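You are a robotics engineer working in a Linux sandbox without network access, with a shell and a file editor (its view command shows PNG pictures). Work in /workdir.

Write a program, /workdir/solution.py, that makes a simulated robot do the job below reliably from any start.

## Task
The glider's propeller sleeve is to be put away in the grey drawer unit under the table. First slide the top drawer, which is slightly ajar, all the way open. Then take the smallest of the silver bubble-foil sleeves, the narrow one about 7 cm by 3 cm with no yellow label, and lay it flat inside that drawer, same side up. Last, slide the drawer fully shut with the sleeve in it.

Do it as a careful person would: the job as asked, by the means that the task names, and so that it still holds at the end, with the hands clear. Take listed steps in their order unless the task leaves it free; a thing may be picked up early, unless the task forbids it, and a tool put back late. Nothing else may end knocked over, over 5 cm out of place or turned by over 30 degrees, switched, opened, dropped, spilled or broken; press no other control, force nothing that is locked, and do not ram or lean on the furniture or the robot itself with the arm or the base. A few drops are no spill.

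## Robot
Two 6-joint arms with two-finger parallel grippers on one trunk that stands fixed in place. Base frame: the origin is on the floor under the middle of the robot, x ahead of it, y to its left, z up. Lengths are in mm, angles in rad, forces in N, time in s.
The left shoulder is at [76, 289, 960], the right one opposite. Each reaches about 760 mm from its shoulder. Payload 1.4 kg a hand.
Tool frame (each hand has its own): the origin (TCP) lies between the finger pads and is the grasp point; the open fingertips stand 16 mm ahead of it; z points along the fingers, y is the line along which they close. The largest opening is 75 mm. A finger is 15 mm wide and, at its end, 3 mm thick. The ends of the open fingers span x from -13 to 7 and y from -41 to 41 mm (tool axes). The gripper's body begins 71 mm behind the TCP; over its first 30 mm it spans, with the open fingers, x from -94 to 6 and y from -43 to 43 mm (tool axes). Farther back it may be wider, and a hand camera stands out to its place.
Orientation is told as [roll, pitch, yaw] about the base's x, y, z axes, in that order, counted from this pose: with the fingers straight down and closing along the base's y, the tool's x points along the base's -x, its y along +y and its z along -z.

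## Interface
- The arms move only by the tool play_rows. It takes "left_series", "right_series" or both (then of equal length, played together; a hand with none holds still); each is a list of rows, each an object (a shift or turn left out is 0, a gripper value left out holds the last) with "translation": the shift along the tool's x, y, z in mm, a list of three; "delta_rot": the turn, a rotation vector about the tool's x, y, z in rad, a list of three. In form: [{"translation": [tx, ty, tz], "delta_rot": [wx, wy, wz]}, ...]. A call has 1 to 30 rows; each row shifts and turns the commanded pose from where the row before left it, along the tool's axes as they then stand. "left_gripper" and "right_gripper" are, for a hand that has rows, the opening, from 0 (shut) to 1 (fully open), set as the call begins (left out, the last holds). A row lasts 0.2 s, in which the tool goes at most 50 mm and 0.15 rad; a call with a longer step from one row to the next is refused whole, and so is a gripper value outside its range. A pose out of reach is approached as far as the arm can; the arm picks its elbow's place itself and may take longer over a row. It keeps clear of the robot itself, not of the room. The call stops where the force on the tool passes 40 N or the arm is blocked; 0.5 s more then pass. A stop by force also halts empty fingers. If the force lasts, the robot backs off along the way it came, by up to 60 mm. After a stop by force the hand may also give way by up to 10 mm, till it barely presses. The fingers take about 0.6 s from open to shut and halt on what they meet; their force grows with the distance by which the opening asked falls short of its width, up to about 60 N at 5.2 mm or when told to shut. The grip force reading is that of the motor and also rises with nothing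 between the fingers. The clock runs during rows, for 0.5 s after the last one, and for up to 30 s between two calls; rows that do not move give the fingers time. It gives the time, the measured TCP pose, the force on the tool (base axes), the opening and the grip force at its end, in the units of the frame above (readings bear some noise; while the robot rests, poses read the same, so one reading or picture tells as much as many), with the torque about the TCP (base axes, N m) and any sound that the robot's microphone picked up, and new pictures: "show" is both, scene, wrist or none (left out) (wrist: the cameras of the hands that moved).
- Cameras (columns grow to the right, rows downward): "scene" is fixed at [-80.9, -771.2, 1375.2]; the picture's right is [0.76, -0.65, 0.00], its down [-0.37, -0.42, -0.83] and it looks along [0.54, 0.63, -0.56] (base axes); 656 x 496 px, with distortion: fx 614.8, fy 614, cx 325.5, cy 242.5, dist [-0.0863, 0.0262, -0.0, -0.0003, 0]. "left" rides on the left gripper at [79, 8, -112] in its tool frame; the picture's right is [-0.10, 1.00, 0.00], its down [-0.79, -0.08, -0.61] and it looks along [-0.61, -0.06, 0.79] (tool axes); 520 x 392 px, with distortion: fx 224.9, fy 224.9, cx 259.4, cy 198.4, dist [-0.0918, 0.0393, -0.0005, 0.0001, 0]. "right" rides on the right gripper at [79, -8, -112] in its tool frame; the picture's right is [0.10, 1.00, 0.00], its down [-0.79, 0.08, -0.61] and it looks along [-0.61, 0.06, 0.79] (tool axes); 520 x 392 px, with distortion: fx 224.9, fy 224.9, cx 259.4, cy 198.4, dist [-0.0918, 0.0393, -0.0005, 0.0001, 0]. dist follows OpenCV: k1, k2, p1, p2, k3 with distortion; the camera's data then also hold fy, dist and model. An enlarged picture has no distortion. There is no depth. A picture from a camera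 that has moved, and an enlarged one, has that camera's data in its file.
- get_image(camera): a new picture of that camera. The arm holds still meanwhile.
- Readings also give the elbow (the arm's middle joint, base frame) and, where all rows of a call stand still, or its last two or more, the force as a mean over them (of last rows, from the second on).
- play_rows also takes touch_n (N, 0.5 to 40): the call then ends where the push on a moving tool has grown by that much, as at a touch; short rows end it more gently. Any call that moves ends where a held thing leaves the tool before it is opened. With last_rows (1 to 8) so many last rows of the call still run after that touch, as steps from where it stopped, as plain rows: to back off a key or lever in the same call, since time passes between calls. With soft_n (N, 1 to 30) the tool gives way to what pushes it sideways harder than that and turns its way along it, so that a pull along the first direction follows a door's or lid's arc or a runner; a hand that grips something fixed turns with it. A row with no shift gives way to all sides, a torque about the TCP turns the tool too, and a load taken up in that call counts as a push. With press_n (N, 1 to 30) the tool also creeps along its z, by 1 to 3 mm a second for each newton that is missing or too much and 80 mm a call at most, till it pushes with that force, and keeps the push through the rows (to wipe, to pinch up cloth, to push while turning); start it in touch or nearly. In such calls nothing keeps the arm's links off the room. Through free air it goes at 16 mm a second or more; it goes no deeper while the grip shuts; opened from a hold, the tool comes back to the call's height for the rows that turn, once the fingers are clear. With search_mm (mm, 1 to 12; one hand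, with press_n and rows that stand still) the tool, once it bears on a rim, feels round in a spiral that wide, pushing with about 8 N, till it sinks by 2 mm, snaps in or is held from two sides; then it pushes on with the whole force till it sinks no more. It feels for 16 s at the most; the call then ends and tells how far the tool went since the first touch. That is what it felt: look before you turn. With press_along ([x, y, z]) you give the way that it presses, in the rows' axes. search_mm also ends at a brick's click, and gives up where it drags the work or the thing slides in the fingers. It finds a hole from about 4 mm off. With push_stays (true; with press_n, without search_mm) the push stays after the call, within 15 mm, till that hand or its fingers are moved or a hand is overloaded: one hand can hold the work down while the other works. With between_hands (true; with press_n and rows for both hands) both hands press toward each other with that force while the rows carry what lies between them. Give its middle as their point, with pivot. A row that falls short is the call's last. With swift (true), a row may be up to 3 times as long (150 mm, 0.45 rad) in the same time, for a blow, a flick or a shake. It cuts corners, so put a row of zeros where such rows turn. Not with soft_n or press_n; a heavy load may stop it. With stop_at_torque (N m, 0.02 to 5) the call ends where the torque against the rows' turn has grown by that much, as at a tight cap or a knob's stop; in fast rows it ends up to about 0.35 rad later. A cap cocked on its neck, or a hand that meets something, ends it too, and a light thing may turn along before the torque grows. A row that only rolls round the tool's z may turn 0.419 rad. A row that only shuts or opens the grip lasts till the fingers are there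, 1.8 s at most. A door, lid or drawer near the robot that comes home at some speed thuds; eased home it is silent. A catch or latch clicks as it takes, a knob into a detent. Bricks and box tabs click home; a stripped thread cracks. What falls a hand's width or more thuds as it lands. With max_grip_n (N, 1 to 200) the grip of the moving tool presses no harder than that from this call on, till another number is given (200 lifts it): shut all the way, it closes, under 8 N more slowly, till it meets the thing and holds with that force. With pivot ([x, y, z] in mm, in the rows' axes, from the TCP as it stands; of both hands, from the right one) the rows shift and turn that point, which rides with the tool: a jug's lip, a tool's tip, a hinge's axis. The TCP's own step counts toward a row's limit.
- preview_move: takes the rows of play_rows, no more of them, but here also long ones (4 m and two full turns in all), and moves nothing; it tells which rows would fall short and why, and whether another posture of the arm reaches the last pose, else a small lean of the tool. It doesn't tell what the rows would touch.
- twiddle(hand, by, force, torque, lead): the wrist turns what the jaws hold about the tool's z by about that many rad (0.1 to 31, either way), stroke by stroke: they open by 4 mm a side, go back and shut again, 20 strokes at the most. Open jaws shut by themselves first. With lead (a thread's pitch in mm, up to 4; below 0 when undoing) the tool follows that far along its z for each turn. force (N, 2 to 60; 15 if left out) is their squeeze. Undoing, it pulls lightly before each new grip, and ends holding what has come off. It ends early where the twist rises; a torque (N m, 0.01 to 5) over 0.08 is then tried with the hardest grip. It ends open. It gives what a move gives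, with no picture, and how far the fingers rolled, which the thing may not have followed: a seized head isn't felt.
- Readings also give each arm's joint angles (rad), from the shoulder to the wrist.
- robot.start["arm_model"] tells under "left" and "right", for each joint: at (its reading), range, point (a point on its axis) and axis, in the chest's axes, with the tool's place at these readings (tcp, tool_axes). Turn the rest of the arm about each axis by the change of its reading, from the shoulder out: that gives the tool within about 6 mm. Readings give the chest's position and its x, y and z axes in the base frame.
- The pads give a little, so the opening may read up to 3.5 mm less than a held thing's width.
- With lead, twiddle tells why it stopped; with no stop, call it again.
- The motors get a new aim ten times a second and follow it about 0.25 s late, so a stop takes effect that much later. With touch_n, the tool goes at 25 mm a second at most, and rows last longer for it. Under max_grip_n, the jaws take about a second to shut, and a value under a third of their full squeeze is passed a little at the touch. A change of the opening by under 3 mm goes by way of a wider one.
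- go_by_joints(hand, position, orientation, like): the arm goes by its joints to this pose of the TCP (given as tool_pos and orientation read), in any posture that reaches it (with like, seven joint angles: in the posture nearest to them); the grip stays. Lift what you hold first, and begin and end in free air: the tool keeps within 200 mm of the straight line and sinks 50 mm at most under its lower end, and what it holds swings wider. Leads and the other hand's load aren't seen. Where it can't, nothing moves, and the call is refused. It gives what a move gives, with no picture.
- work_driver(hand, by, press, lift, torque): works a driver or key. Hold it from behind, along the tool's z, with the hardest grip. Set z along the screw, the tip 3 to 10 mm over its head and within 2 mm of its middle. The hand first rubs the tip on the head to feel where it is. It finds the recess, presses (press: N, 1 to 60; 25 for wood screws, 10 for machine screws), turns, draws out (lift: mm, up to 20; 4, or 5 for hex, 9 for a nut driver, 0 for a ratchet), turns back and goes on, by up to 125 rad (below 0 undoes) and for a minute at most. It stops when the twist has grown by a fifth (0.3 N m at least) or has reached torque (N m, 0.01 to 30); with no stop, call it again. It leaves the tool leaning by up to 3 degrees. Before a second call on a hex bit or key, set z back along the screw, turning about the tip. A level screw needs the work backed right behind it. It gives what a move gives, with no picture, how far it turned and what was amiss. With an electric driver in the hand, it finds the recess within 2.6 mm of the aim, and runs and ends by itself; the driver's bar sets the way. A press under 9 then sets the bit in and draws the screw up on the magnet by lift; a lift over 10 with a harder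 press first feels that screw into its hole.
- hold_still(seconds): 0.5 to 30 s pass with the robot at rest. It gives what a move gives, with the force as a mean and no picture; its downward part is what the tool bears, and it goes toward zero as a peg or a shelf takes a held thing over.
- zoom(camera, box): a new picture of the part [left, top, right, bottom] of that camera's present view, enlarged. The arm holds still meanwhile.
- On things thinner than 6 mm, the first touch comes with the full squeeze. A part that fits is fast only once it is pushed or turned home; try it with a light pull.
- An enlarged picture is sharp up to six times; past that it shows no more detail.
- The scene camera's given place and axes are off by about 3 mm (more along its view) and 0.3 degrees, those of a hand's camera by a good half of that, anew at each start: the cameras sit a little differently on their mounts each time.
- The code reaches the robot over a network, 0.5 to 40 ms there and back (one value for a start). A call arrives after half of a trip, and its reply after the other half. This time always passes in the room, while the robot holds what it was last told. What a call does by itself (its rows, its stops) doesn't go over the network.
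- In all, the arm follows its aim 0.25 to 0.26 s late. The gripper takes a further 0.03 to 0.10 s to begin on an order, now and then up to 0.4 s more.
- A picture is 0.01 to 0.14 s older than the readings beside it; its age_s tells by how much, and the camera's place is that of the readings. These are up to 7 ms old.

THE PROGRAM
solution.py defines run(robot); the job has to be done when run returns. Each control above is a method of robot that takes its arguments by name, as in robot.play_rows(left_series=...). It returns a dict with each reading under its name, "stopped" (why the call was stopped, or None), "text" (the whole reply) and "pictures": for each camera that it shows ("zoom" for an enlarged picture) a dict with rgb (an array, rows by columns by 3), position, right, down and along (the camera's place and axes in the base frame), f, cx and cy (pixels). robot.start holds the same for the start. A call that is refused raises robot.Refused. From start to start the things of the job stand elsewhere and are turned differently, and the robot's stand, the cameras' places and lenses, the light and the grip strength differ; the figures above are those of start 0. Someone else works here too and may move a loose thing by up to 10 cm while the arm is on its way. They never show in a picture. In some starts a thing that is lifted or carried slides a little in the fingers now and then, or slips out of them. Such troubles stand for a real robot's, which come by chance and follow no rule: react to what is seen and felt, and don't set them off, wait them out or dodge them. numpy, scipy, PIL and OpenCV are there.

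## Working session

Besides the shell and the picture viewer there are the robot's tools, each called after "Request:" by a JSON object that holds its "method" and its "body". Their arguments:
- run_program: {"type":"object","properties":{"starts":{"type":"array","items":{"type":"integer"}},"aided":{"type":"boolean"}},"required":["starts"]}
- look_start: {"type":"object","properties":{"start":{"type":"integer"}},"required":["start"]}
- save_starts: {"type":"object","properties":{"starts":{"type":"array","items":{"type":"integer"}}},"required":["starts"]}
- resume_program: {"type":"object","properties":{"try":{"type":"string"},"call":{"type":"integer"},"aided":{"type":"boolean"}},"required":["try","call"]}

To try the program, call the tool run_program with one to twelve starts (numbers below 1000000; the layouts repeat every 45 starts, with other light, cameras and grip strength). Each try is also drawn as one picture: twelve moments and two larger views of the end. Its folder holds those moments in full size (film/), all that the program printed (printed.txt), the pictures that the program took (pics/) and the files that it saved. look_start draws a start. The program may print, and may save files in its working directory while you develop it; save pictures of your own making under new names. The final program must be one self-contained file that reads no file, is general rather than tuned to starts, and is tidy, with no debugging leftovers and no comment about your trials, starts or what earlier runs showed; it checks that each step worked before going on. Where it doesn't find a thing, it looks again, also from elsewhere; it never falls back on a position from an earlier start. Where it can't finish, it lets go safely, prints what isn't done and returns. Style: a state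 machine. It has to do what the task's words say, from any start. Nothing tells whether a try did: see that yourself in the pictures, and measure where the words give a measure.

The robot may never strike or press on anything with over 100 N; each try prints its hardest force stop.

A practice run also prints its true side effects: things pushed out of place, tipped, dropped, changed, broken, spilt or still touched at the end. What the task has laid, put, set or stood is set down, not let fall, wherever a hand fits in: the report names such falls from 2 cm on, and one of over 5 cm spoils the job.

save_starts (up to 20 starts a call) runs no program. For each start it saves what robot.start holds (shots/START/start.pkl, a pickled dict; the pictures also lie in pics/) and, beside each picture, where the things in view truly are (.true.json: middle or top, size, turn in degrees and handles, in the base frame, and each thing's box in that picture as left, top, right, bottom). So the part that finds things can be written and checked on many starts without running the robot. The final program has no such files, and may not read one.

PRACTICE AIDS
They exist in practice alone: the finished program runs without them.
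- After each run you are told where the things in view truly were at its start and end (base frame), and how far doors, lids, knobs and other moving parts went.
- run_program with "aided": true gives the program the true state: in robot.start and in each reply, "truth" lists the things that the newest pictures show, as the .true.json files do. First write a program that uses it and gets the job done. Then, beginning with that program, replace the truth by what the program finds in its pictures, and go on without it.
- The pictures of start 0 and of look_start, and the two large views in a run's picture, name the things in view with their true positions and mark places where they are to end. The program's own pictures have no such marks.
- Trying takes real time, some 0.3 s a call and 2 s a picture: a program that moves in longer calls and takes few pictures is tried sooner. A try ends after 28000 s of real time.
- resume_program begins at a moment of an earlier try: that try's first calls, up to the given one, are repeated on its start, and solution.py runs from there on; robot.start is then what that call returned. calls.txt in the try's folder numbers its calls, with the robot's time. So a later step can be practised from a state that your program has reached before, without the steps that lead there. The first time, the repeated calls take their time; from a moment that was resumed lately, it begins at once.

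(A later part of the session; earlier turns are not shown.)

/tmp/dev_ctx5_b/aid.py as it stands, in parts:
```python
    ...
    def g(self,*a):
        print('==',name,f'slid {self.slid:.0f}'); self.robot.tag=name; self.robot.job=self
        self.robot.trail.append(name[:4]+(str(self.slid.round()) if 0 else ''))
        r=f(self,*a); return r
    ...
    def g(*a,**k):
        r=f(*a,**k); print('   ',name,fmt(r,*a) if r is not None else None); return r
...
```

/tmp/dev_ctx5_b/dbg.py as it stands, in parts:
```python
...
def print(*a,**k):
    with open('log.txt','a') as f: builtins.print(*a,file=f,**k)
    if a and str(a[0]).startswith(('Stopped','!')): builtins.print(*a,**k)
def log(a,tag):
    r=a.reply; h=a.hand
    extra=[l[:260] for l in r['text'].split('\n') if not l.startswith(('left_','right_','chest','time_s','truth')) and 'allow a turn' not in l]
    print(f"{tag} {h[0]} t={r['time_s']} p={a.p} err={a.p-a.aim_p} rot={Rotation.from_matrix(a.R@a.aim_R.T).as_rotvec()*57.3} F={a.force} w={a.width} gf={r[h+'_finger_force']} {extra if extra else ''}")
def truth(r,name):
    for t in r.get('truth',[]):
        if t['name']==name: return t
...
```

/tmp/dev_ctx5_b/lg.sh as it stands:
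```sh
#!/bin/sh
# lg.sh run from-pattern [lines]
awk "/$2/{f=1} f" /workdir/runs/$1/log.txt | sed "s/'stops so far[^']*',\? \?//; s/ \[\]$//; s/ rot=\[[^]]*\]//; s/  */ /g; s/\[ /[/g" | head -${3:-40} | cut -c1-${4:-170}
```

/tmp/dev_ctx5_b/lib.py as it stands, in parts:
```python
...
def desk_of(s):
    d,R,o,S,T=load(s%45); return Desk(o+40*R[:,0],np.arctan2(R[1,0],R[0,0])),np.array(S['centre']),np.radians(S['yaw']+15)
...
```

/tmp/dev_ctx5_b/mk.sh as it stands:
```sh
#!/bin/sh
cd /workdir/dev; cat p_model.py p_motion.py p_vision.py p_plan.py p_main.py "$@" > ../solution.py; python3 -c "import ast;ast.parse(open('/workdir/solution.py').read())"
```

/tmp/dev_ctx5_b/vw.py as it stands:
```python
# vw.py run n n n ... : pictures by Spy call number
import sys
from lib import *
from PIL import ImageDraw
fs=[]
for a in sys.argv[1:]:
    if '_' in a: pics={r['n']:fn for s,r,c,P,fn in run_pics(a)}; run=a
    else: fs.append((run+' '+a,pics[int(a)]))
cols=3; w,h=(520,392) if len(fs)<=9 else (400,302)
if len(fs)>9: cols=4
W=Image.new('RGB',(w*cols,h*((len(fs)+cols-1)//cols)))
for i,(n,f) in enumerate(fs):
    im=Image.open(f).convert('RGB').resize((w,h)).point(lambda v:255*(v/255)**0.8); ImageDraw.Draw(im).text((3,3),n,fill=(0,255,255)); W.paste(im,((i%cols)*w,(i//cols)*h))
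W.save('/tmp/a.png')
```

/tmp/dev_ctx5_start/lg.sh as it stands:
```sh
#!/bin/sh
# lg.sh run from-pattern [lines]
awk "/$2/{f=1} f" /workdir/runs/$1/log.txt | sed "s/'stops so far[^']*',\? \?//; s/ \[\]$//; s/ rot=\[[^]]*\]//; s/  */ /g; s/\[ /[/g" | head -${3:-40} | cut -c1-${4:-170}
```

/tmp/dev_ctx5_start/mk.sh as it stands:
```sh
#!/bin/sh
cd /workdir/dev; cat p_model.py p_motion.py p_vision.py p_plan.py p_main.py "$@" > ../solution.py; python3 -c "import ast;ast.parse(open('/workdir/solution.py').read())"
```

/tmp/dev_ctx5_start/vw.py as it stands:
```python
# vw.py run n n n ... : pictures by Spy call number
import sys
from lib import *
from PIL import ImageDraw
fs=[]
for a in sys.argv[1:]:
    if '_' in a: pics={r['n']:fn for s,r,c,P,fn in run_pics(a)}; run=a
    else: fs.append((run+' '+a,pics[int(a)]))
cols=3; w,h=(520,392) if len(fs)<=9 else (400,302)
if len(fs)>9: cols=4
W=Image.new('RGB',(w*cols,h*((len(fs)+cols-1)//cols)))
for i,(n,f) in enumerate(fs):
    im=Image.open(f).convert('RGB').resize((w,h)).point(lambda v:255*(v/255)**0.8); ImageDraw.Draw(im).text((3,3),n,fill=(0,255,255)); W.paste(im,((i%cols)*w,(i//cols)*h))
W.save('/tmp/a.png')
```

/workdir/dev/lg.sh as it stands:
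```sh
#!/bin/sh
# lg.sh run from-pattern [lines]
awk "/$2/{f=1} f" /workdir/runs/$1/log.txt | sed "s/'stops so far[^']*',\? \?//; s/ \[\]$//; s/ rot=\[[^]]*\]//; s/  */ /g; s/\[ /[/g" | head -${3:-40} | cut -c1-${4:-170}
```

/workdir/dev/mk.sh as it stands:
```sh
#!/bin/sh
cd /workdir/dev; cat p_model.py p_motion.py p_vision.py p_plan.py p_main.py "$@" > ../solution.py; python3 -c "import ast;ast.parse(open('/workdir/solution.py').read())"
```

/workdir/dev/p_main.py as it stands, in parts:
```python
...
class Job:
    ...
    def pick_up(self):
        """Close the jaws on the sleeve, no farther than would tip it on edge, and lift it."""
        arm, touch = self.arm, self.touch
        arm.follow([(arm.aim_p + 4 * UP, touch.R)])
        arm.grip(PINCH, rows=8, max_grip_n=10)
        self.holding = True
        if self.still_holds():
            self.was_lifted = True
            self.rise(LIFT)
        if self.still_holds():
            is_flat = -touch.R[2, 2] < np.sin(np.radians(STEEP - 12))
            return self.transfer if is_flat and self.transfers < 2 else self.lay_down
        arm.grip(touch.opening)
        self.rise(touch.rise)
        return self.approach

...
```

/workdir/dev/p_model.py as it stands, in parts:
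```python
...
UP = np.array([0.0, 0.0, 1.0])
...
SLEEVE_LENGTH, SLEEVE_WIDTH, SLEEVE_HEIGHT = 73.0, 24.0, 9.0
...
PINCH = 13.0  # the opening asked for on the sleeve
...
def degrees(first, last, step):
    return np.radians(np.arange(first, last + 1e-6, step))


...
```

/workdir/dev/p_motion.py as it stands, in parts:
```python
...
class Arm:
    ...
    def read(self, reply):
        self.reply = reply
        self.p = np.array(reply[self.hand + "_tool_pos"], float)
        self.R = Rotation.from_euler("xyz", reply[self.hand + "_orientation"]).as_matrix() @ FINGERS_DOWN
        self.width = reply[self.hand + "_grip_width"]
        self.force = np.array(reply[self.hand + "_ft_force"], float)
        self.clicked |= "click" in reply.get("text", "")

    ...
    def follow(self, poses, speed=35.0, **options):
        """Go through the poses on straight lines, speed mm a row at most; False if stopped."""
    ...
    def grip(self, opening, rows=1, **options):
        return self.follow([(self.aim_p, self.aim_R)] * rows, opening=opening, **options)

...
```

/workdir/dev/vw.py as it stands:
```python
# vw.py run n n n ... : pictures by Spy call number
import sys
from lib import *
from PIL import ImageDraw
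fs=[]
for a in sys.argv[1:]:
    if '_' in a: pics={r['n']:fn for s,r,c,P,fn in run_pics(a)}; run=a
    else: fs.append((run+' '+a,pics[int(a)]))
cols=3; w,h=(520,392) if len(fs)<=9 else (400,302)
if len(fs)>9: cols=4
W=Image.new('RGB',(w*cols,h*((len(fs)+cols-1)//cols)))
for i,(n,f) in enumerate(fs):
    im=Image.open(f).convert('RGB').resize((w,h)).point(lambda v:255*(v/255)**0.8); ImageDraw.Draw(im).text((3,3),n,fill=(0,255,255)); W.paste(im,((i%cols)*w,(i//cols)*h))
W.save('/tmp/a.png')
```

```bash
cd /workdir/dev; for s in 227 235 242 251 232; do grep -E "fit_front" ../runs/032_start$s/log.txt | tail -1; python3 -c "
from lib import *
d=desk_of($s)[0]; print('   true',d.origin,np.degrees(d.yaw))"; done; ./lg.sh 032_start227 "== find_sleeve" 130 200
```

```text
    fit_front_edge [ 692.7 -196.8    0. ] -0.3
   true [ 692. -190.    0.] 0.0
    fit_front_edge [584.9 253.1   0. ] 47.9
   true [588.3 249.3   0. ] 45.0
    fit_front_edge [ 586.  -111.8    0. ] -39.8
   true [ 567.3 -128.3    0. ] -45.0
    fit_front_edge [ 594.6 -235.5    0. ] -0.1
   true [ 592. -240.    0.] 0.0
    fit_front_edge [543.5  81.8   0. ] 46.2
   true [553.3  72.3   0. ] 45.0
== find_sleeve slid 445
 19r r t=102.6 p=[146.7 -299.1 989.8] err=[4.8 1. 2.8] F=[1.9 3. 1.3] w=75.0 gf=0.1 
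 pic 67 find_sleeve ['scene'] ([769.0, 172.0, 804.0], -110.0, 0) 445.0
 match_sleeve 0.91 [767.3 162.8 804.5] 67 elev 43
== approach slid 445
 plan_grasp None
 plan_rake left [782.8 160.1 808.9] head -21 pitch 34 roll 90 pull [-36.7 9.8 0. ]
 24r l t=108.6 p=[782.4 163.3 876.2] err=[0.1 3.1 5.3] F=[-12.3 3.1 1.8] w=0.0 gf=40.8 
 pic 70 approach ['left'] ([769.0, 172.0, 804.0], -110.0, 0) 445.0
 true_turn [-2.1 1.4 0.4]
 match_sleeve 0.91 [770.3 164.3 804.5] 67 elev 50
 match_sleeve 0.90 [771.2 165.9 804.5] 67 elev 50
 pic 71 approach ['scene'] ([769.0, 172.0, 804.0], -110.0, 0) 445.0
 match_sleeve 0.12 [753.9 173.4 804.5] 112 elev 44
 fuse [771.4 165.6 804.5]
 jaw tilt 47.1 sag -4
== touch_down slid 445
 9r l t=112.6 p=[784.7 164. 817.6] err=[-0.2 0.7 5. ] F=[-7.1 1. 2.4] w=0.0 gf=41.0 
 1r l t=113.3 p=[786.3 164.1 815.3] err=[1.5 0.8 7.7] F=[-11.2 2.9 2.7] w=0.0 gf=41.2 
 1r l t=114.0 p=[786.9 163.4 815.5] err=[2.3 0. 12.9] F=[-6.2 0.6 3.8] w=0.0 gf=40.8 
 1r l t=114.7 p=[788.9 163.1 815.2] err=[4.6 -0.3 17.6] F=[-5.9 1.2 2.7] w=0.0 gf=41.3 
== rake slid 445
 1r l t=115.4 p=[789.7 163.2 816.2] err=[5.4 -0.2 11.6] F=[8.8 -2. -1.6] w=0.0 gf=40.2 
 13r l t=118.6 p=[756.2 170.8 816.3] err=[8.6 -2.5 11.7] F=[12.7 -3. -3.2] w=0.0 gf=40.6 
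 3r l t=119.7 p=[756.8 170.4 821.9] err=[-0.5 -0.3 -2.7] F=[-9.5 2.5 0.3] w=0.0 gf=40.9 
 7r l t=121.8 p=[751.2 172.1 866.6] err=[1.1 -0.6 -10. ] F=[-2.2 0.1 -0.2] w=0.0 gf=40.6 
 pic 82 rake ['left'] ([739.0, 178.0, 804.0], -108.0, 0) 445.0
 true_turn [-2.2 1.6 0. ]
 match_sleeve 0.90 [741.9 173.6 804.5] 75 elev 48
 match_sleeve 0.93 [741.4 173.2 804.5] 75 elev 48
== approach slid 445
 plan_grasp None
 plan_rake left [758.6 175.8 813.7] head -11 pitch 28 roll 0 pull [-38. 0. 0.]
 17r l t=128.5 p=[759.3 171.7 881.7] err=[0.7 -4.1 6. ] F=[7.2 -2.4 0.9] w=0.0 gf=40.6 
 pic 85 approach ['left'] ([739.0, 178.0, 804.0], -108.0, 0) 445.0
 true_turn [-2.1 0.8 -0.5]
 match_sleeve 0.84 [750.9 174.7 804.5] 67 elev 25
 match_sleeve 0.87 [746.5 175.1 804.5] 67 elev 25
 pic 86 approach ['scene'] ([739.0, 178.0, 804.0], -108.0, 0) 445.0
 match_sleeve 0.91 [737.3 167.3 804.5] 75 elev 44
 fuse [741.8 176.4 804.5]
 jaw tilt -2.2 sag -3
== touch_down slid 445
 8r l t=132.2 p=[761.1 175.2 828.1] err=[2.1 -3.7 9.8] F=[-1.6 0.4 2.9] w=0.0 gf=40.8 
 1r l t=132.9 p=[760.8 175.1 822. ] err=[1.8 -3.8 8.7] F=[-4.7 1.1 1.5] w=0.0 gf=41.0 
 1r l t=133.6 p=[760.5 175.6 817.1] err=[1.5 -3.3 8.8] F=[-2. 0.9 1.1] w=0.0 gf=40.8 
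 1r l t=134.4 p=[762.3 175.3 816.1] err=[3.3 -3.6 12.8] F=[-7. 0.2 2.5] w=0.0 gf=40.9 
 1r l t=135.1 p=[762.9 175.1 815.8] err=[3.9 -3.8 17.5] F=[-11.5 2.3 3.8] w=0.0 gf=40.7 
== rake slid 445
 1r l t=135.8 p=[763.3 175.1 816.9] err=[4.3 -3.8 11.6] F=[5.8 -1.4 0.4] w=0.0 gf=40.7 
 9r l t=138.1 p=[730.6 177.5 816.3] err=[9.6 -1.4 11. ] F=[8. -1.9 -1.2] w=0.0 gf=40.9 
 3r l t=139.2 p=[729.9 178.1 820.7] err=[-1.1 -0.8 -4.6] F=[-3.6 1.2 -1.1] w=0.0 gf=41.0 
 8r l t=141.3 p=[722.9 178.7 873.5] err=[1.9 -0.2 -8.8] F=[3.9 -0.7 -0.7] w=0.0 gf=40.3 
 pic 98 rake ['left'] ([713.0, 180.0, 804.0], -100.0, 0) 445.0
 true_turn [-2.2 1. -0.1]
 match_sleeve 0.80 [726.9 171.8 804.5] 75 elev 21
 match_sleeve 0.86 [719.1 173.4 804.5] 75 elev 21
== approach slid 445
 plan_grasp None
 plan_rake None
 plan_grasp left [713.8 170. 813.3] head 33 pitch 26 roll 0
 9r l t=146.1 p=[715.7 170.5 898.3] err=[1.9 0.5 4.9] F=[-8.3 4. -0.4] w=74.8 gf=0.0 
 pic 101 approach ['left'] ([713.0, 180.0, 804.0], -100.0, 0) 445.0
 true_turn [-1.7 -0.4 -0.1]
 match_sleeve 0.79 [720.9 180.9 804.5] 75 elev 26
 match_sleeve 0.82 [719. 179. 804.5] 75 elev 27
 pic 102 approach ['scene'] ([713.0, 180.0, 804.0], -100.0, 0) 445.0
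 match_sleeve 0.92 [711.8 170.4 804.5] 82 elev 44
 fuse [713. 175.4 804.5]
 jaw tilt -1.9 sag -3
== touch_down slid 445
 11r l t=150.4 p=[710.1 170.3 826.3] err=[2.4 -1.7 8.5] F=[-3.7 0.5 1.6] w=74.8 gf=0.0 
 1r l t=151.2 p=[709.6 170.7 820.6] err=[1.9 -1.3 7.8] F=[-7.1 3. 2.2] w=74.8 gf=0.0 
 1r l t=151.9 p=[710.5 170.2 817.4] err=[2.8 -1.8 9.6] F=[-0.8 -0.6 1.5] w=74.8 gf=0.0 
 1r l t=152.6 p=[710.9 170.4 816.9] err=[3.2 -1.6 14.1] F=[-10.2 3.6 4.3] w=74.8 gf=0.2 
 1r l t=153.3 p=[711.6 171.1 816.8] err=[3.9 -0.9 19. ] F=[-5.2 2.9 4. ] w=74.8 gf=0.4 
== pick_up slid 445
 1r l t=154.1 p=[711.6 171. 817.2] err=[3.9 -1. 15.4] F=[-7. 1.8 3. ] w=74.8 gf=0.0 
 8r l t=160.0 p=[712.7 170.8 816.5] err=[5. -1.2 14.7] F=[-4.5 2. 2.4] w=12.4 gf=0.1 ['heard: thud']
 1r l t=161.1 p=[714.6 166.1 817.8] err=[6.9 -5.9 16. ] F=[-7.2 3.1 2.6] w=74.8 gf=0.0 
 12r l t=164.0 p=[707.2 170.1 878.4] err=[-0.5 -1.9 -11.5] F=[1.5 -0.6 -3. ] w=74.8 gf=0.0 
== approach slid 445
 plan_grasp None
 plan_rake None
 plan_grasp left [707.9 171.3 812.5] head 39 pitch 22 roll 0
 2r l t=166.0 p=[709.7 172.6 902.4] err=[1.8 1.3 2.5] F=[0.4 -0.2 0.5] w=74.8 gf=0.1 
 pic 115 approach ['left'] ([1352.0, 674.0, 4.0], -104.0, 178) 445.0
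 true_turn [-1.8 -0.6 -0.4]
 match_sleeve 0.47 [751.2 236.7 804.5] 7 elev 18
 match_sleeve 0.87 [709.2 196. 804.5] 22 elev 15
 pic 116 approach ['scene'] ([1352.0, 674.0, 4.0], -104.0, 178) 445.0
 match_sleeve 0.00 [833. 86.3 804.5] 105 elev 39
 fuse [702.1 189.6 804.5]
 jaw tilt -2.0 sag 25
== approach slid 445
 plan_grasp left [697.3 188.7 816.4] head 10 pitch 46 roll 0
 7r l t=169.4 p=[696.7 186.4 866.1] err=[0.8 -2.6 -11.9] F=[6.1 -1.6 -1.5] w=74.8 gf=0.0 
 pic 119 approach ['left'] ([1352.0, 674.0, 4.0], -104.0, 178) 445.0
 true_turn [-2.4 0.2 0.3]
 match_sleeve 0.39 [727.2 238.9 804.5] 7 elev 27
 match_sleeve 0.08 [696.8 215.6 804.5] 60 elev 32
 pic 120 approach ['scene'] ([1352.0, 674.0, 4.0], -104.0, 178) 445.0
 match_sleeve 0.00 [650.6 234.8 804.5] 75 elev 48
 fuse None
== find_sleeve slid 445
 23r l t=176.1 p=[145.4 299.1 990.8] err=[3.5 -0.8 3.8] F=[0.7 -2.2 2.6] w=74.8 gf=0.1 
 pic 122 find_sleeve ['scene'] ([1352.0, 674.0, 4.0], -104.0, 178) 445.0
 match_sleeve 0.30 [973.4 -48.1 804.5] 165 elev 34
 pic 123 find_sleeve ['scene'] ([1352.0, 674.0, 4.0], -104.0, 178) 445.0
 match_sleeve 0.29 [973.4 -48.1 804.5] 165 elev 34
 19r l t=181.6 p=[619.7 191.3 1014.7] err=[-0.9 1.9 2.5] F=[-9.7 1.8 -2.7] w=74.8 gf=0.0 
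 pic 126 find_sleeve ['left'] ([1352.0, 674.0, 4.0], -104.0, 178) 445.0
 true_turn [-1.7 1.4 1.1]
 match_sleeve 0.29 [646.2 -88.6 804.5] 82 elev 38
 19r l t=187.6 p=[655.3 116.4 919.1] err=[0.2 -0. 5.4] F=[-11.8 4.6 -1. ] w=74.8 gf=0.1 
 pic 129 find_sleeve ['left'] ([1352.0, 674.0, 4.0], -104.0, 178) 445.0
 true_turn [-2.1 0.9 0.3]
 match_sleeve 0.24 [725.7 238. 804.5] 7 elev 31
 19r l t=193.6 p=[651.1 -14.4 947.2] err=[2.6 0.5 6.6] F=[-2.4 1.6 0.4] w=74.8 gf=0.0 
 pic 132 find_sleeve ['left'] ([1352.0, 674.0, 4.0], -104.0, 178) 445.0
 true_turn [-1.7 2. 0.8]
 match_sleeve 0.38 [646.2 -78.1 804.5] 90 elev 50
 21r l t=200.0 p=[554.1 -74.1 959.6] err=[2.9 -1.2 -7.7] F=[9.9 -7.9 2.1] w=74.8 gf=0.0 
 pic 135 find_sleeve ['left'] ([1352.0, 674.0, 4.0], -104.0, 178) 445.0
 true_turn [-1.4 1.3 0.7]
 match_sleeve 0.14 [874.2 237.3 804.5] 7 elev 18
 21r l t=206.5 p=[144.7 298.3 989.5] err=[2.8 -1.6 2.5] F=[1.5 0.6 2.9] w=74.8 gf=0.1 
 18r r t=210.7 p=[627.1 -308.8 968.3] err=[-2.4 1.1 0.8] F=[-11.5 -1.3 -3.3] w=75.0 gf=0.1 
 pic 139 find_sleeve ['right'] 445.0
 true_turn [0.8 -2.8 -2.9]
```

```bash
cd /workdir/dev; python3 vw.py 032_start227 70 82 85 98 101 115; grep -h -E "plan_grasp (l|r)" ../runs/02[6-9]_*/log.txt ../runs/03*/log.txt | wc -l; cat sm.py
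```

```text
89
import glob,re,sys
for f in sorted(glob.glob(f'/workdir/runs/{sys.argv[1]}/log.txt')):
    st='';pl='';out=[];last='';lean={};odo=[];slid=None
    for l in open(f):
        if l.startswith('=='): st=l.split()[1]; slid=float(l.split()[3])
        if 'plan_stroke' in l or 'plan_grasp' in l or 'plan_rake' in l: pl=re.sub(r'\[.*?\] ','',l.strip()[5:])[:60]
        m=re.search(r'pic \d+ \S+ \S+ (\(.*\))? ?([\d.]+)?$',l.strip())
        if m:
            if m[1]: last=m[1]
            if m[2]: odo.append(round(slid-float(m[2])))
        for m in re.finditer(r'the (\w+) ([\w ]+?) leant on ([\w \']+), up to (\d+)',l):
            k=(st,pl,m[2]); lean[k]=max(lean.get(k,0),int(m[4]))
        m=re.search(r'\(row (\d+): (.*?); short by ([\d.]+) mm and ([\d.]+)',l)
        if m and len(sys.argv)>2: out.append(f'   short {st[:5]} [{pl}] {l.split()[0]} row {m[1]} {m[2][4:24]} {m[3]} {m[4]}')
    print(f.split('/')[3],last,'odo',min(odo or [0]),max(odo or [0]),lean or ''); [print(o) for o in out]
```

View /tmp/a.png

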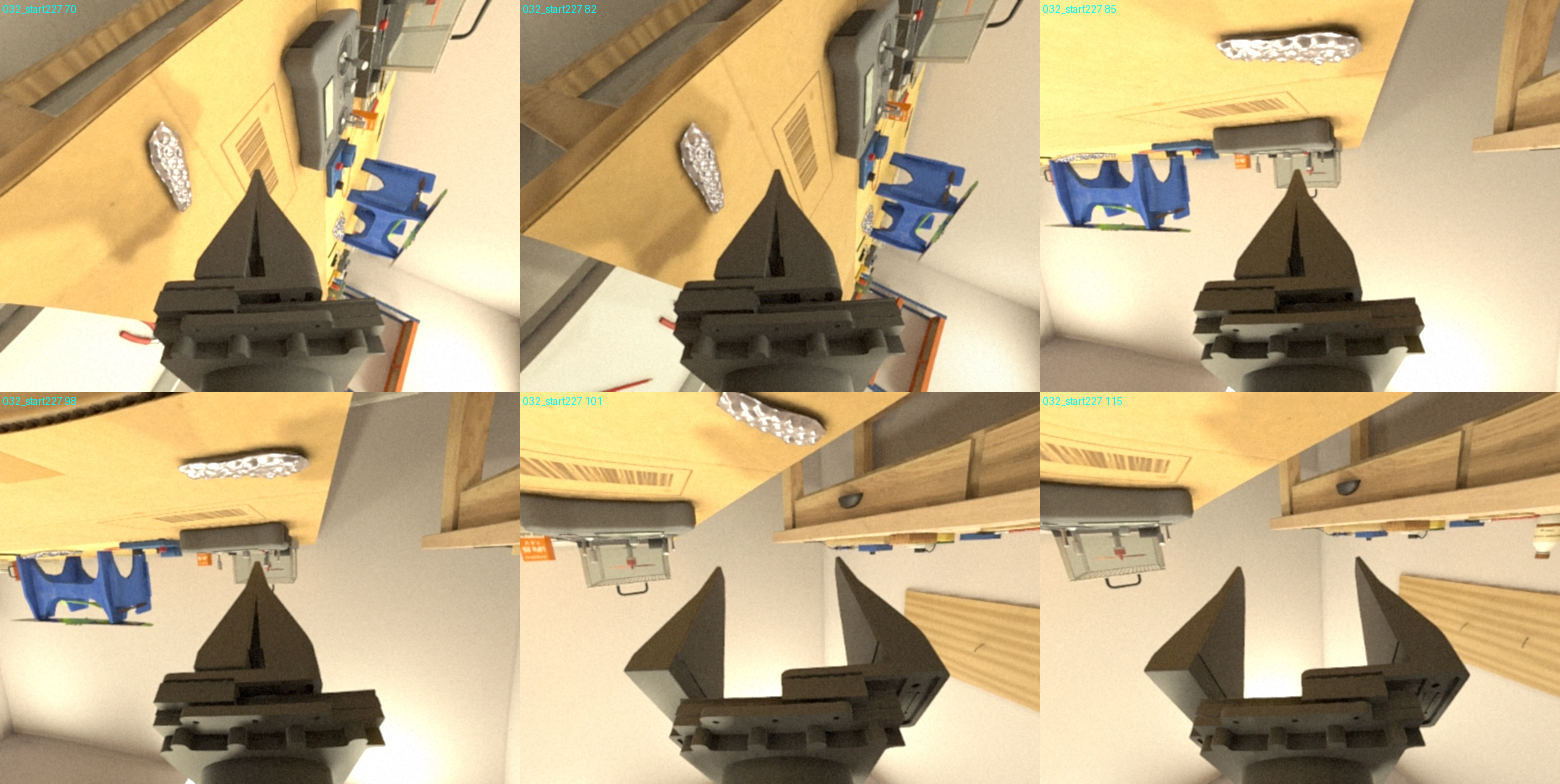

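```bash
cd /workdir/dev; cat > t_skew.py <<'EOF'
import glob,re,numpy as np
rows=[]
for f in sorted(glob.glob('/workdir/runs/0[123]*/log.txt')):
    L=open(f).read().split('\n'); g=None; tr=None
    for i,l in enumerate(L):
        m=re.search(r'plan_grasp (left|right) .* head (-?\d+) pitch (-?\d+)',l)
        if m: g=(int(m[2]),int(m[3]))
        m=re.search(r'pic \d+ \S+ \S+ \(\[(.*?)\], (-?[\d.]+), (\d+)\)',l)
        if m: tr=([float(x) for x in m[1].split(',')],float(m[2]),int(m[3]))
        if l.startswith('== pick_up') and g and tr:
            sk=(tr[1]-g[0]+90)%180-90
            w=[re.search(r' w=([\d.]+)',x)[1] for x in L[i+1:i+4] if ' w=' in x]
            nxt=next((x.split()[1] for x in L[i+1:] if x.startswith('==')),'')
            rows.append((abs(sk),f.split('/')[3],g[1],w,nxt,tr[0][2],'thud' in ''.join(L[i:i+5])))
print(len(rows))
for r in sorted(rows,reverse=True)[:45]: print(r)
print([r for r in rows if r[4] not in('lay_down','transfer') and r[1]>'022'])
EOF
python3 t_skew.py
```

```text
91
(47.0, '032_start227', 26, ['74.8', '12.4', '74.8'], 'approach', 804.0, True)
(46.0, '029_start155', 14, ['75.0', '23.7', '23.8'], 'lay_down', 804.0, False)
(42.0, '025_start41', 46, ['75.1', '23.5', '23.5'], 'lay_down', 804.0, False)
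(42.0, '024_start41', 46, ['74.8', '24.5', '24.5'], 'lay_down', 804.0, False)
(42.0, '024_start21', 46, ['74.7', '23.7', '23.7'], 'lay_down', 804.0, False)
(42.0, '023_start41', 46, ['74.8', '24.1', '24.1'], 'lay_down', 804.0, False)
(42.0, '022_start41', 46, ['75.1', '12.6', '74.5'], 'approach', 804.0, False)
(39.0, '030_start245', 14, ['74.5', '23.5', '23.5'], 'transfer', 804.0, False)
(37.0, '029_start170', 46, ['74.5', '19.3', '19.3'], 'lay_down', 804.0, False)
(37.0, '029_start137', 22, ['74.7', '23.6', '23.6'], 'lay_down', 804.0, False)
(35.0, '029_start200', 14, ['75.0', '24.4', '24.4'], 'lay_down', 804.0, False)
(34.0, '023_start20', 14, ['74.9', '24.0', '24.0'], 'lay_down', 804.0, False)
(33.0, '024_start8', 46, ['74.5', '24.5', '24.5'], 'lay_down', 804.0, False)
(33.0, '022_start2', 26, ['74.8', '23.5', '23.5'], 'lay_down', 804.0, False)
(28.0, '029_start182', 18, ['75.0', '23.1', '23.1'], 'lay_down', 804.0, False)
(28.0, '025_start2', 26, ['75.1', '23.8', '23.8'], 'lay_down', 804.0, False)
(27.0, '023_start6', 14, ['74.9', '22.7', '22.7'], 'lay_down', 804.0, False)
(26.0, '026_start107', 46, ['74.9', '21.6', '21.6'], 'lay_down', 804.0, False)
(23.0, '019_start36', 42, ['75.1', '75.1', '75.1'], 'approach', 804.0, False)
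(22.0, '027_start114', 46, ['56.9', '25.0', '24.8'], 'lay_down', 583.0, False)
(21.0, '029_start186', 14, ['74.9', '22.4', '22.4'], 'lay_down', 804.0, False)
(21.0, '029_start141', 14, ['74.8', '21.4', '21.4'], 'lay_down', 804.0, False)
(18.0, '024_start36', 46, ['74.8', '23.5', '23.5'], 'lay_down', 804.0, False)
(18.0, '022_start36', 46, ['75.1', '23.5', '23.5'], 'lay_down', 804.0, False)
(17.0, '023_start36', 46, ['75.1', '23.8', '23.8'], 'lay_down', 804.0, False)
(15.0, '027_start118', 46, ['74.9', '24.4', '24.4'], 'lay_down', 804.0, False)
(14.0, '030_start231', 14, ['74.8', '21.6', '21.6'], 'transfer', 804.0, False)
(14.0, '024_start1', 46, ['75.0', '24.4', '24.2'], 'lay_down', 804.0, False)
(14.0, '022_start41', 46, ['75.1', '13.3', '74.8'], 'approach', 804.0, False)
(13.0, '026_start106', 70, ['74.9', '23.5', '23.8'], 'lay_down', 804.0, False)
(10.0, '029_start152', 46, ['74.8', '20.8', '20.8'], 'lay_down', 804.0, False)
(9.0, '028_start118', 46, ['74.9', '23.4', '23.4'], 'lay_down', 804.0, False)
(8.0, '032_start242', 46, ['74.8', '22.1', '22.1'], 'lay_down', 804.0, False)
(8.0, '029_start215', 46, ['75.0', '22.1', '22.1'], 'lay_down', 804.0, False)
(8.0, '028_start127', 46, ['74.9', '23.4', '23.4'], 'lay_down', 804.0, False)
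(8.0, '027_start99', 46, ['56.4', '12.6', '55.8'], 'approach', 583.0, False)
(8.0, '025_start32', 46, ['74.8', '23.5', '23.5'], 'lay_down', 804.0, False)
(8.0, '024_start5', 46, ['74.9', '23.4', '23.4'], 'lay_down', 804.0, False)
(8.0, '024_start4', 46, ['74.8', '20.2', '20.2'], 'lay_down', 804.0, False)
(8.0, '022_start41', 50, ['75.1', '13.3', '74.8'], 'approach', 804.0, False)
(7.0, '026_start104', 86, ['74.9', '13.1', '74.9'], 'approach', 804.0, False)
(6.0, '027_start117', 70, ['56.6', '22.7', '22.7'], 'lay_down', 583.0, False)
(6.0, '026_start104', 46, ['74.9', '24.1', '23.8'], 'lay_down', 804.0, False)
(6.0, '026_start101', 50, ['74.9', '16.6', '16.6'], 'lay_down', 804.0, False)
(5.0, '024_start15', 46, ['74.8', '23.5', '23.5'], 'lay_down', 804.0, False)
[(42.0, '022_start41', 46, ['75.1', '12.6', '74.5'], 'approach', 804.0, False), (8.0, '022_start41', 50, ['75.1', '13.3', '74.8'], 'approach', 804.0, False), (14.0, '022_start41', 46, ['75.1', '13.3', '74.8'], 'approach', 804.0, False), (4.0, '022_start41', 46, ['75.1', '15.3', '13.3'], 'approach', 804.0, False), (7.0, '026_start104', 86, ['74.9', '13.1', '74.9'], 'approach', 804.0, False), (8.0, '027_start99', 46, ['56.4', '12.6', '55.8'], 'approach', 583.0, False), (3.0, '027_start99', 46, ['55.9', '17.0', '16.8'], 'approach', 583.0, False), (47.0, '032_start227', 26, ['74.8', '12.4', '74.8'], 'approach', 804.0, True)]
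```

```bash
cd /workdir/dev; grep -n "" ../runs/032_start227/calls.txt | sed -n 100,116p | cut -c1-220; cat x3.py x4.py
```

```text
100:100 147.1 s hold_still
101:101 147.1 s get_image
102:102 147.5 s get_image
103:103 150.4 s play_rows
104:104 151.2 s play_rows
105:105 151.9 s play_rows
106:106 152.6 s play_rows
107:107 153.3 s play_rows
108:108 154.1 s play_rows
109:109 160.0 s play_rows
110:110 161.1 s play_rows
111:111 164.0 s play_rows
112:112 165.0 s hold_still
113:113 166.0 s play_rows
114:114 167.0 s hold_still
115:115 167.0 s get_image
116:116 167.3 s get_image
def run(robot):
    for i in range(2):
        t=truth(robot.get_image(camera='scene'),'top table drawer unit drawer'); print('!',t['now']); robot.hold_still(seconds=1)

def run(robot):
    robot=Spy(robot)
    A=Arm(robot,'left'); A.aim_known=False; A.restate_aim(); A.opening=0
    def sl():
        t=truth(robot.get_image(camera='left'),'padded propeller sleeve'); return np.array(t['centre']),t['yaw']+15,t['tilt']
    for name,ang,beyond,pitch,roll,ease in [('in',165,30,30,90,8),('out',-15,26,50,90,8),('in',165,30,46,90,8),('out',-15,26,50,90,8),('in',165,6,30,90,0),('out',-15,26,50,90,8),('in',165,30,30,90,0)]:
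        R=attitude(np.radians(-15),np.radians(pitch),np.radians(roll)); way=level(np.radians(ang))
        c,y,t=sl()
        if t>20: break
        p=resting(c-4.5*UP-beyond*way,R)
        A.follow([(p+LIFT*UP,R)],15)
        s=find_on_table(hide_hand(robot.get_image(camera='left')['pictures']['left'],A),Desk((592,-90),0),c-[592+80,-90+80,0],c-[592-80,-90-80,0])
        p=resting(s.centre-4.5*UP-beyond*way,R)
        A.follow([(p+LIFT*UP,R)],15); p=p-(A.p-A.aim_p)*[1,1,0]
        A.follow([(p+5*UP,R)],8); A.creep(-UP,45,5); A.shift(ease*UP)
        c0=sl()[0]; p0=A.p; out=[]
        for k in range(3):
            A.shift(way*27,8); c,y,t=sl()
            out.append(f'hand {(A.p-p0).round()} sl {(c-c0)[:2]} y{y:.0f} t{t} ez{A.p[2]-A.aim_p[2]:.0f}')
        print('!',name,beyond,pitch,'contact',round(p0[2]-p[2]),*out,sep=' | ')
        A.shift(60*UP,10)
```

```bash
cd /workdir/dev; cat > x6.py <<'EOF'

def run(robot):
    Z=[{"translation":[0,0,0],"delta_rot":[0,0,0]}]
    def sl():
        t=truth(robot.get_image(camera='scene'),'padded propeller sleeve'); return t and (t['centre'],t['yaw']+15,t['tilt'])
    print('!',sl())
    for f,w in STEPS:
        r=robot.play_rows(left_series=Z*8,left_gripper=w/75,max_grip_n=f)
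        print('!',f,w,r['time_s'],r['left_grip_width'],r['left_finger_force'],sl())
STEPS=[(3,13),(10,13)]
EOF
./mk.sh dbg.py x6.py
```

```text
(no output)
```

Request:
{"method": "resume_program", "body": {"try": "032_start227", "call": 108, "aided": true}}

```text
start 227: the program ran to its end; ended at 162 s after 5 calls; force stops 0; side effects: prop sleeve is still touched; picture: runs/033_start227/film.png
truly, at the start (base frame, mm): top table drawer unit drawer middle [887.0, -190.0, 588.0], slid to 40.0 (shut 0.0, open 445.0); padded propeller sleeve middle [769.0, 172.0, 804.0], turned -125.0 degrees
truly, at the end (base frame, mm): top table drawer unit drawer middle [482.0, -190.0, 588.0], slid to 445.0 (shut 0.0, open 445.0); padded propeller sleeve middle [719.0, 180.0, 805.0], turned -160.0 degrees; top table drawer unit drawer inside top [543.0, -190.0, 578.0], turned -90.0 degrees; calibrate button middle [964.0, 20.0, 842.0], slid to -0.0 (shut 0.0, open 2.0); throttle stick middle [1009.0, 130.0, 851.0], turned to -28.0 degrees (shut -28.0, open 28.0); radio transmitter middle [1054.0, 80.0, 826.0], turned -90.0 degrees; transmitter power switch middle [1022.0, 86.0, 849.0], slid to 0.0 (shut 0.0, open 12.0); aileron stick middle [1018.0, 30.0, 854.0], turned to -0.0 degrees (shut -28.0, open 28.0); rate switch middle [1053.0, 146.0, 855.0], turned to -18.0 degrees (shut -18.0, open 18.0); stubby screwdriver middle [684.0, -104.0, 595.0], turned -97.0 degrees; flap switch middle [1053.0, 14.0, 855.0], turned to -18.0 degrees (shut -18.0, open 18.0)
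truly, parts that move: top table drawer unit drawer slides from 0 (shut) to 445 (open) mm: 40 at the start, 39.9 to 445 on the way, 445 at the end; calibrate button slides from 0 (shut) to 2 (open) mm: -0 at the start, -0 to -0 on the way, -0 at the end; second table drawer unit drawer slides from 0 (shut) to 445 (open) mm: 0 at the start, 0 to 0 on the way, 0 at the end; third table drawer unit drawer slides from 0 (shut) to 445 (open) mm: 0 at the start, 0 to 0 on the way, 0 at the end; throttle stick turns from -28 (shut) to 28 (open) degrees: -28 at the start, -28 to -28 on the way, -28 at the end; transmitter power switch slides from 0 (shut) to 12 (open) mm: 0 at the start, 0 to 0 on the way, 0 at the end; rate switch turns from -18 (shut) to 18 (open) degrees: -18 at the start, -18 to -18 on the way, -18 at the end; aileron stick turns from -28 (shut) to 28 (open) degrees: -0 at the start, -0 to -0 on the way, -0 at the end
! ([713.0, 180.0, 804.0], -100.0, 0)
! 3 13 159.6 23.9 3.5 ([719.0, 180.0, 804.0], -145.0, 0)
! 10 13 161.7 23.7 9.1 ([719.0, 180.0, 805.0], -145.0, 0)
```

```bash
cd /workdir/dev; sed -i 's/^STEPS=.*/STEPS=[(10,13)]/' x6.py; ./mk.sh dbg.py x6.py
```

```text
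(no output)
```

Request:
{"method": "resume_program", "body": {"try": "032_start227", "call": 108, "aided": true}}

```text
start 227: the program ran to its end; ended at 160 s after 3 calls; force stops 0; side effects: prop sleeve tipped; prop sleeve on the floor; picture: runs/034_start227/film.png
truly, at the start (base frame, mm): top table drawer unit drawer middle [887.0, -190.0, 588.0], slid to 40.0 (shut 0.0, open 445.0); padded propeller sleeve middle [769.0, 172.0, 804.0], turned -125.0 degrees
truly, at the end (base frame, mm): top table drawer unit drawer middle [482.0, -190.0, 588.0], slid to 445.0 (shut 0.0, open 445.0); padded propeller sleeve middle [1352.0, 674.0, 4.0], turned -119.0 degrees; top table drawer unit drawer inside top [543.0, -190.0, 578.0], turned -90.0 degrees; calibrate button middle [964.0, 20.0, 842.0], slid to -0.0 (shut 0.0, open 2.0); throttle stick middle [1009.0, 130.0, 851.0], turned to -28.0 degrees (shut -28.0, open 28.0); radio transmitter middle [1054.0, 80.0, 826.0], turned -90.0 degrees; transmitter power switch middle [1022.0, 86.0, 849.0], slid to 0.0 (shut 0.0, open 12.0); aileron stick middle [1018.0, 30.0, 854.0], turned to -0.0 degrees (shut -28.0, open 28.0); rate switch middle [1053.0, 146.0, 855.0], turned to -18.0 degrees (shut -18.0, open 18.0); stubby screwdriver middle [684.0, -104.0, 595.0], turned -97.0 degrees; flap switch middle [1053.0, 14.0, 855.0], turned to -18.0 degrees (shut -18.0, open 18.0)
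truly, parts that move: top table drawer unit drawer slides from 0 (shut) to 445 (open) mm: 40 at the start, 40 to 445 on the way, 445 at the end; calibrate button slides from 0 (shut) to 2 (open) mm: -0 at the start, -0 to -0 on the way, -0 at the end; throttle stick turns from -28 (shut) to 28 (open) degrees: -28 at the start, -28 to -28 on the way, -28 at the end; transmitter power switch slides from 0 (shut) to 12 (open) mm: 0 at the start, 0 to 0 on the way, 0 at the end; aileron stick turns from -28 (shut) to 28 (open) degrees: -0 at the start, -0 to -0 on the way, -0 at the end; rate switch turns from -18 (shut) to 18 (open) degrees: -18 at the start, -18 to -18 on the way, -18 at the end; flap switch turns from -18 (shut) to 18 (open) degrees: -18 at the start, -18 to -18 on the way, -18 at the end
! ([713.0, 180.0, 804.0], -100.0, 0)
! 10 13 160.0 12.4 0.4 ([1352.0, 674.0, 4.0], -104.0, 178)
```

```bash
cd /workdir/dev; sed -i 's/^STEPS=.*/STEPS=[(6,13)]/' x6.py; ./mk.sh dbg.py x6.py
```

```text
(no output)
```

Request:
{"method": "resume_program", "body": {"try": "032_start227", "call": 108, "aided": true}}

```text
start 227: the program ran to its end; ended at 160 s after 3 calls; force stops 0; side effects: prop sleeve is still touched; picture: runs/035_start227/film.png
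truly, at the start (base frame, mm): top table drawer unit drawer middle [887.0, -190.0, 588.0], slid to 40.0 (shut 0.0, open 445.0); padded propeller sleeve middle [769.0, 172.0, 804.0], turned -125.0 degrees
truly, at the end (base frame, mm): top table drawer unit drawer middle [482.0, -190.0, 588.0], slid to 445.0 (shut 0.0, open 445.0); padded propeller sleeve middle [720.0, 179.0, 805.0], turned -160.0 degrees; top table drawer unit drawer inside top [543.0, -190.0, 578.0], turned -90.0 degrees; calibrate button middle [964.0, 20.0, 842.0], slid to -0.0 (shut 0.0, open 2.0); throttle stick middle [1009.0, 130.0, 851.0], turned to -28.0 degrees (shut -28.0, open 28.0); radio transmitter middle [1054.0, 80.0, 826.0], turned -90.0 degrees; transmitter power switch middle [1022.0, 86.0, 849.0], slid to 0.0 (shut 0.0, open 12.0); aileron stick middle [1018.0, 30.0, 854.0], turned to -0.0 degrees (shut -28.0, open 28.0); rate switch middle [1053.0, 146.0, 855.0], turned to -18.0 degrees (shut -18.0, open 18.0); stubby screwdriver middle [684.0, -104.0, 595.0], turned -97.0 degrees; flap switch middle [1053.0, 14.0, 855.0], turned to -18.0 degrees (shut -18.0, open 18.0)
truly, parts that move: top table drawer unit drawer slides from 0 (shut) to 445 (open) mm: 40 at the start, 40 to 445 on the way, 445 at the end; calibrate button slides from 0 (shut) to 2 (open) mm: -0 at the start, -0 to -0 on the way, -0 at the end; throttle stick turns from -28 (shut) to 28 (open) degrees: -28 at the start, -28 to -28 on the way, -28 at the end; transmitter power switch slides from 0 (shut) to 12 (open) mm: 0 at the start, 0 to 0 on the way, 0 at the end; aileron stick turns from -28 (shut) to 28 (open) degrees: -0 at the start, -0 to -0 on the way, -0 at the end; rate switch turns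 from -18 (shut) to 18 (open) degrees: -18 at the start, -18 to -18 on the way, -18 at the end; flap switch turns from -18 (shut) to 18 (open) degrees: -18 at the start, -18 to -18 on the way, -18 at the end
! ([713.0, 180.0, 804.0], -100.0, 0)
! 6 13 159.6 23.7 7.4 ([720.0, 179.0, 805.0], -145.0, 0)
```

```bash
cd /workdir/dev; sed -i 's/^STEPS=.*/STEPS=[(1.5,13),(10,13)]/' x6.py; ./mk.sh dbg.py x6.py
```

```text
(no output)
```

Request:
{"method": "resume_program", "body": {"try": "032_start227", "call": 108, "aided": true}}

```text
start 227: the program ran to its end; ended at 162 s after 5 calls; force stops 0; side effects: prop sleeve is still touched; picture: runs/036_start227/film.png
truly, at the start (base frame, mm): top table drawer unit drawer middle [887.0, -190.0, 588.0], slid to 40.0 (shut 0.0, open 445.0); padded propeller sleeve middle [769.0, 172.0, 804.0], turned -125.0 degrees
truly, at the end (base frame, mm): top table drawer unit drawer middle [482.0, -190.0, 588.0], slid to 445.0 (shut 0.0, open 445.0); padded propeller sleeve middle [719.0, 180.0, 805.0], turned -160.0 degrees; top table drawer unit drawer inside top [543.0, -190.0, 578.0], turned -90.0 degrees; calibrate button middle [964.0, 20.0, 842.0], slid to -0.0 (shut 0.0, open 2.0); throttle stick middle [1009.0, 130.0, 851.0], turned to -28.0 degrees (shut -28.0, open 28.0); radio transmitter middle [1054.0, 80.0, 826.0], turned -90.0 degrees; transmitter power switch middle [1022.0, 86.0, 849.0], slid to 0.0 (shut 0.0, open 12.0); aileron stick middle [1018.0, 30.0, 854.0], turned to -0.0 degrees (shut -28.0, open 28.0); rate switch middle [1053.0, 146.0, 855.0], turned to -18.0 degrees (shut -18.0, open 18.0); stubby screwdriver middle [684.0, -104.0, 595.0], turned -97.0 degrees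; flap switch middle [1053.0, 14.0, 855.0], turned to -18.0 degrees (shut -18.0, open 18.0)
truly, parts that move: top table drawer unit drawer slides from 0 (shut) to 445 (open) mm: 40 at the start, 40 to 445 on the way, 445 at the end; calibrate button slides from 0 (shut) to 2 (open) mm: -0 at the start, -0 to -0 on the way, -0 at the end; throttle stick turns from -28 (shut) to 28 (open) degrees: -28 at the start, -28 to -28 on the way, -28 at the end; transmitter power switch slides from 0 (shut) to 12 (open) mm: 0 at the start, 0 to 0 on the way, 0 at the end; aileron stick turns from -28 (shut) to 28 (open) degrees: -0 at the start, -0 to -0 on the way, -0 at the end; rate switch turns from -18 (shut) to 18 (open) degrees: -18 at the start, -18 to -18 on the way, -18 at the end; flap switch turns from -18 (shut) to 18 (open) degrees: -18 at the start, -18 to -18 on the way, -18 at the end
! ([713.0, 180.0, 804.0], -100.0, 0)
! 1.5 13 159.6 23.9 3.5 ([719.0, 180.0, 804.0], -145.0, 0)
! 10 13 161.7 23.7 9.1 ([719.0, 180.0, 805.0], -145.0, 0)
```

```bash
cd /workdir/dev; python3 - <<'EOF'
s=open('p_main.py').read()
s=s.replace('''        """Close the jaws on the sleeve, no farther than would tip it on edge, and lift it."""
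        arm, touch = self.arm, self.touch
        arm.follow([(arm.aim_p + 4 * UP, touch.R)])
        arm.grip(PINCH, rows=8, max_grip_n=10)
''','''        """Close the jaws on the sleeve, no farther than would tip it on edge, and lift it.

        They close gently until it lies in line with them: pinched hard askew, it would shoot out.
        """
        arm, touch = self.arm, self.touch
        arm.follow([(arm.aim_p + 4 * UP, touch.R)])
        arm.grip(PINCH, rows=8, max_grip_n=3)
        arm.grip(PINCH, rows=6, max_grip_n=10 if arm.width < SLEEVE_WIDTH + 4 else 7)
''')
open('p_main.py','w').write(s)
EOF
cat t_dead.py; awk 'length>120{print FILENAME":"FNR": "length}' p_*.py
```

```text
from lib import *
from multiprocessing import Pool
def one(s):
    d0=desk_of(s)[0]; rng=np.random.default_rng(s); out=[]
    for rep in range(6):
        desk=Desk(d0.origin[:2]+rng.normal(size=2)*7,d0.yaw+rng.normal()*0.008)
        for goal,kinds in ((445.,('handle','wall')),(0.,('panel','wall'))):
            slid=40. if goal else (427. if s in (7,29,30,42) else 445.); hand=None; tr=''
            for n in range(9):
                try: k=plan_stroke(desk,slid,goal,kinds,hand,[])
                except Trouble: out.append(f'FAIL {desk.origin.round()} {tr} at {slid:.0f}'); break
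                tr+=f'{k.kind[0]}{k.hand[0]}>{k.end:.0f} '
                slid=k.end; hand=k.hand
                if k.last: break
                slid-=rng.uniform(3,32)*(1 if goal else -1)
            else: out.append('LOOP '+tr)
            if n>=5: out.append('long '+tr)
    return s,out
if __name__=='__main__':
    seen={}
    for s in range(45): d=desk_of(s)[0]; seen.setdefault((tuple(d.origin.round(-1)),round(d.yaw,1)),s)
    with Pool(2) as P:
        for o in P.map(one,list(seen.values())): print(o)
p_main.py:242: 121
p_main.py:243: 122
p_main.py:268: 122
p_vision.py:140: 123
```

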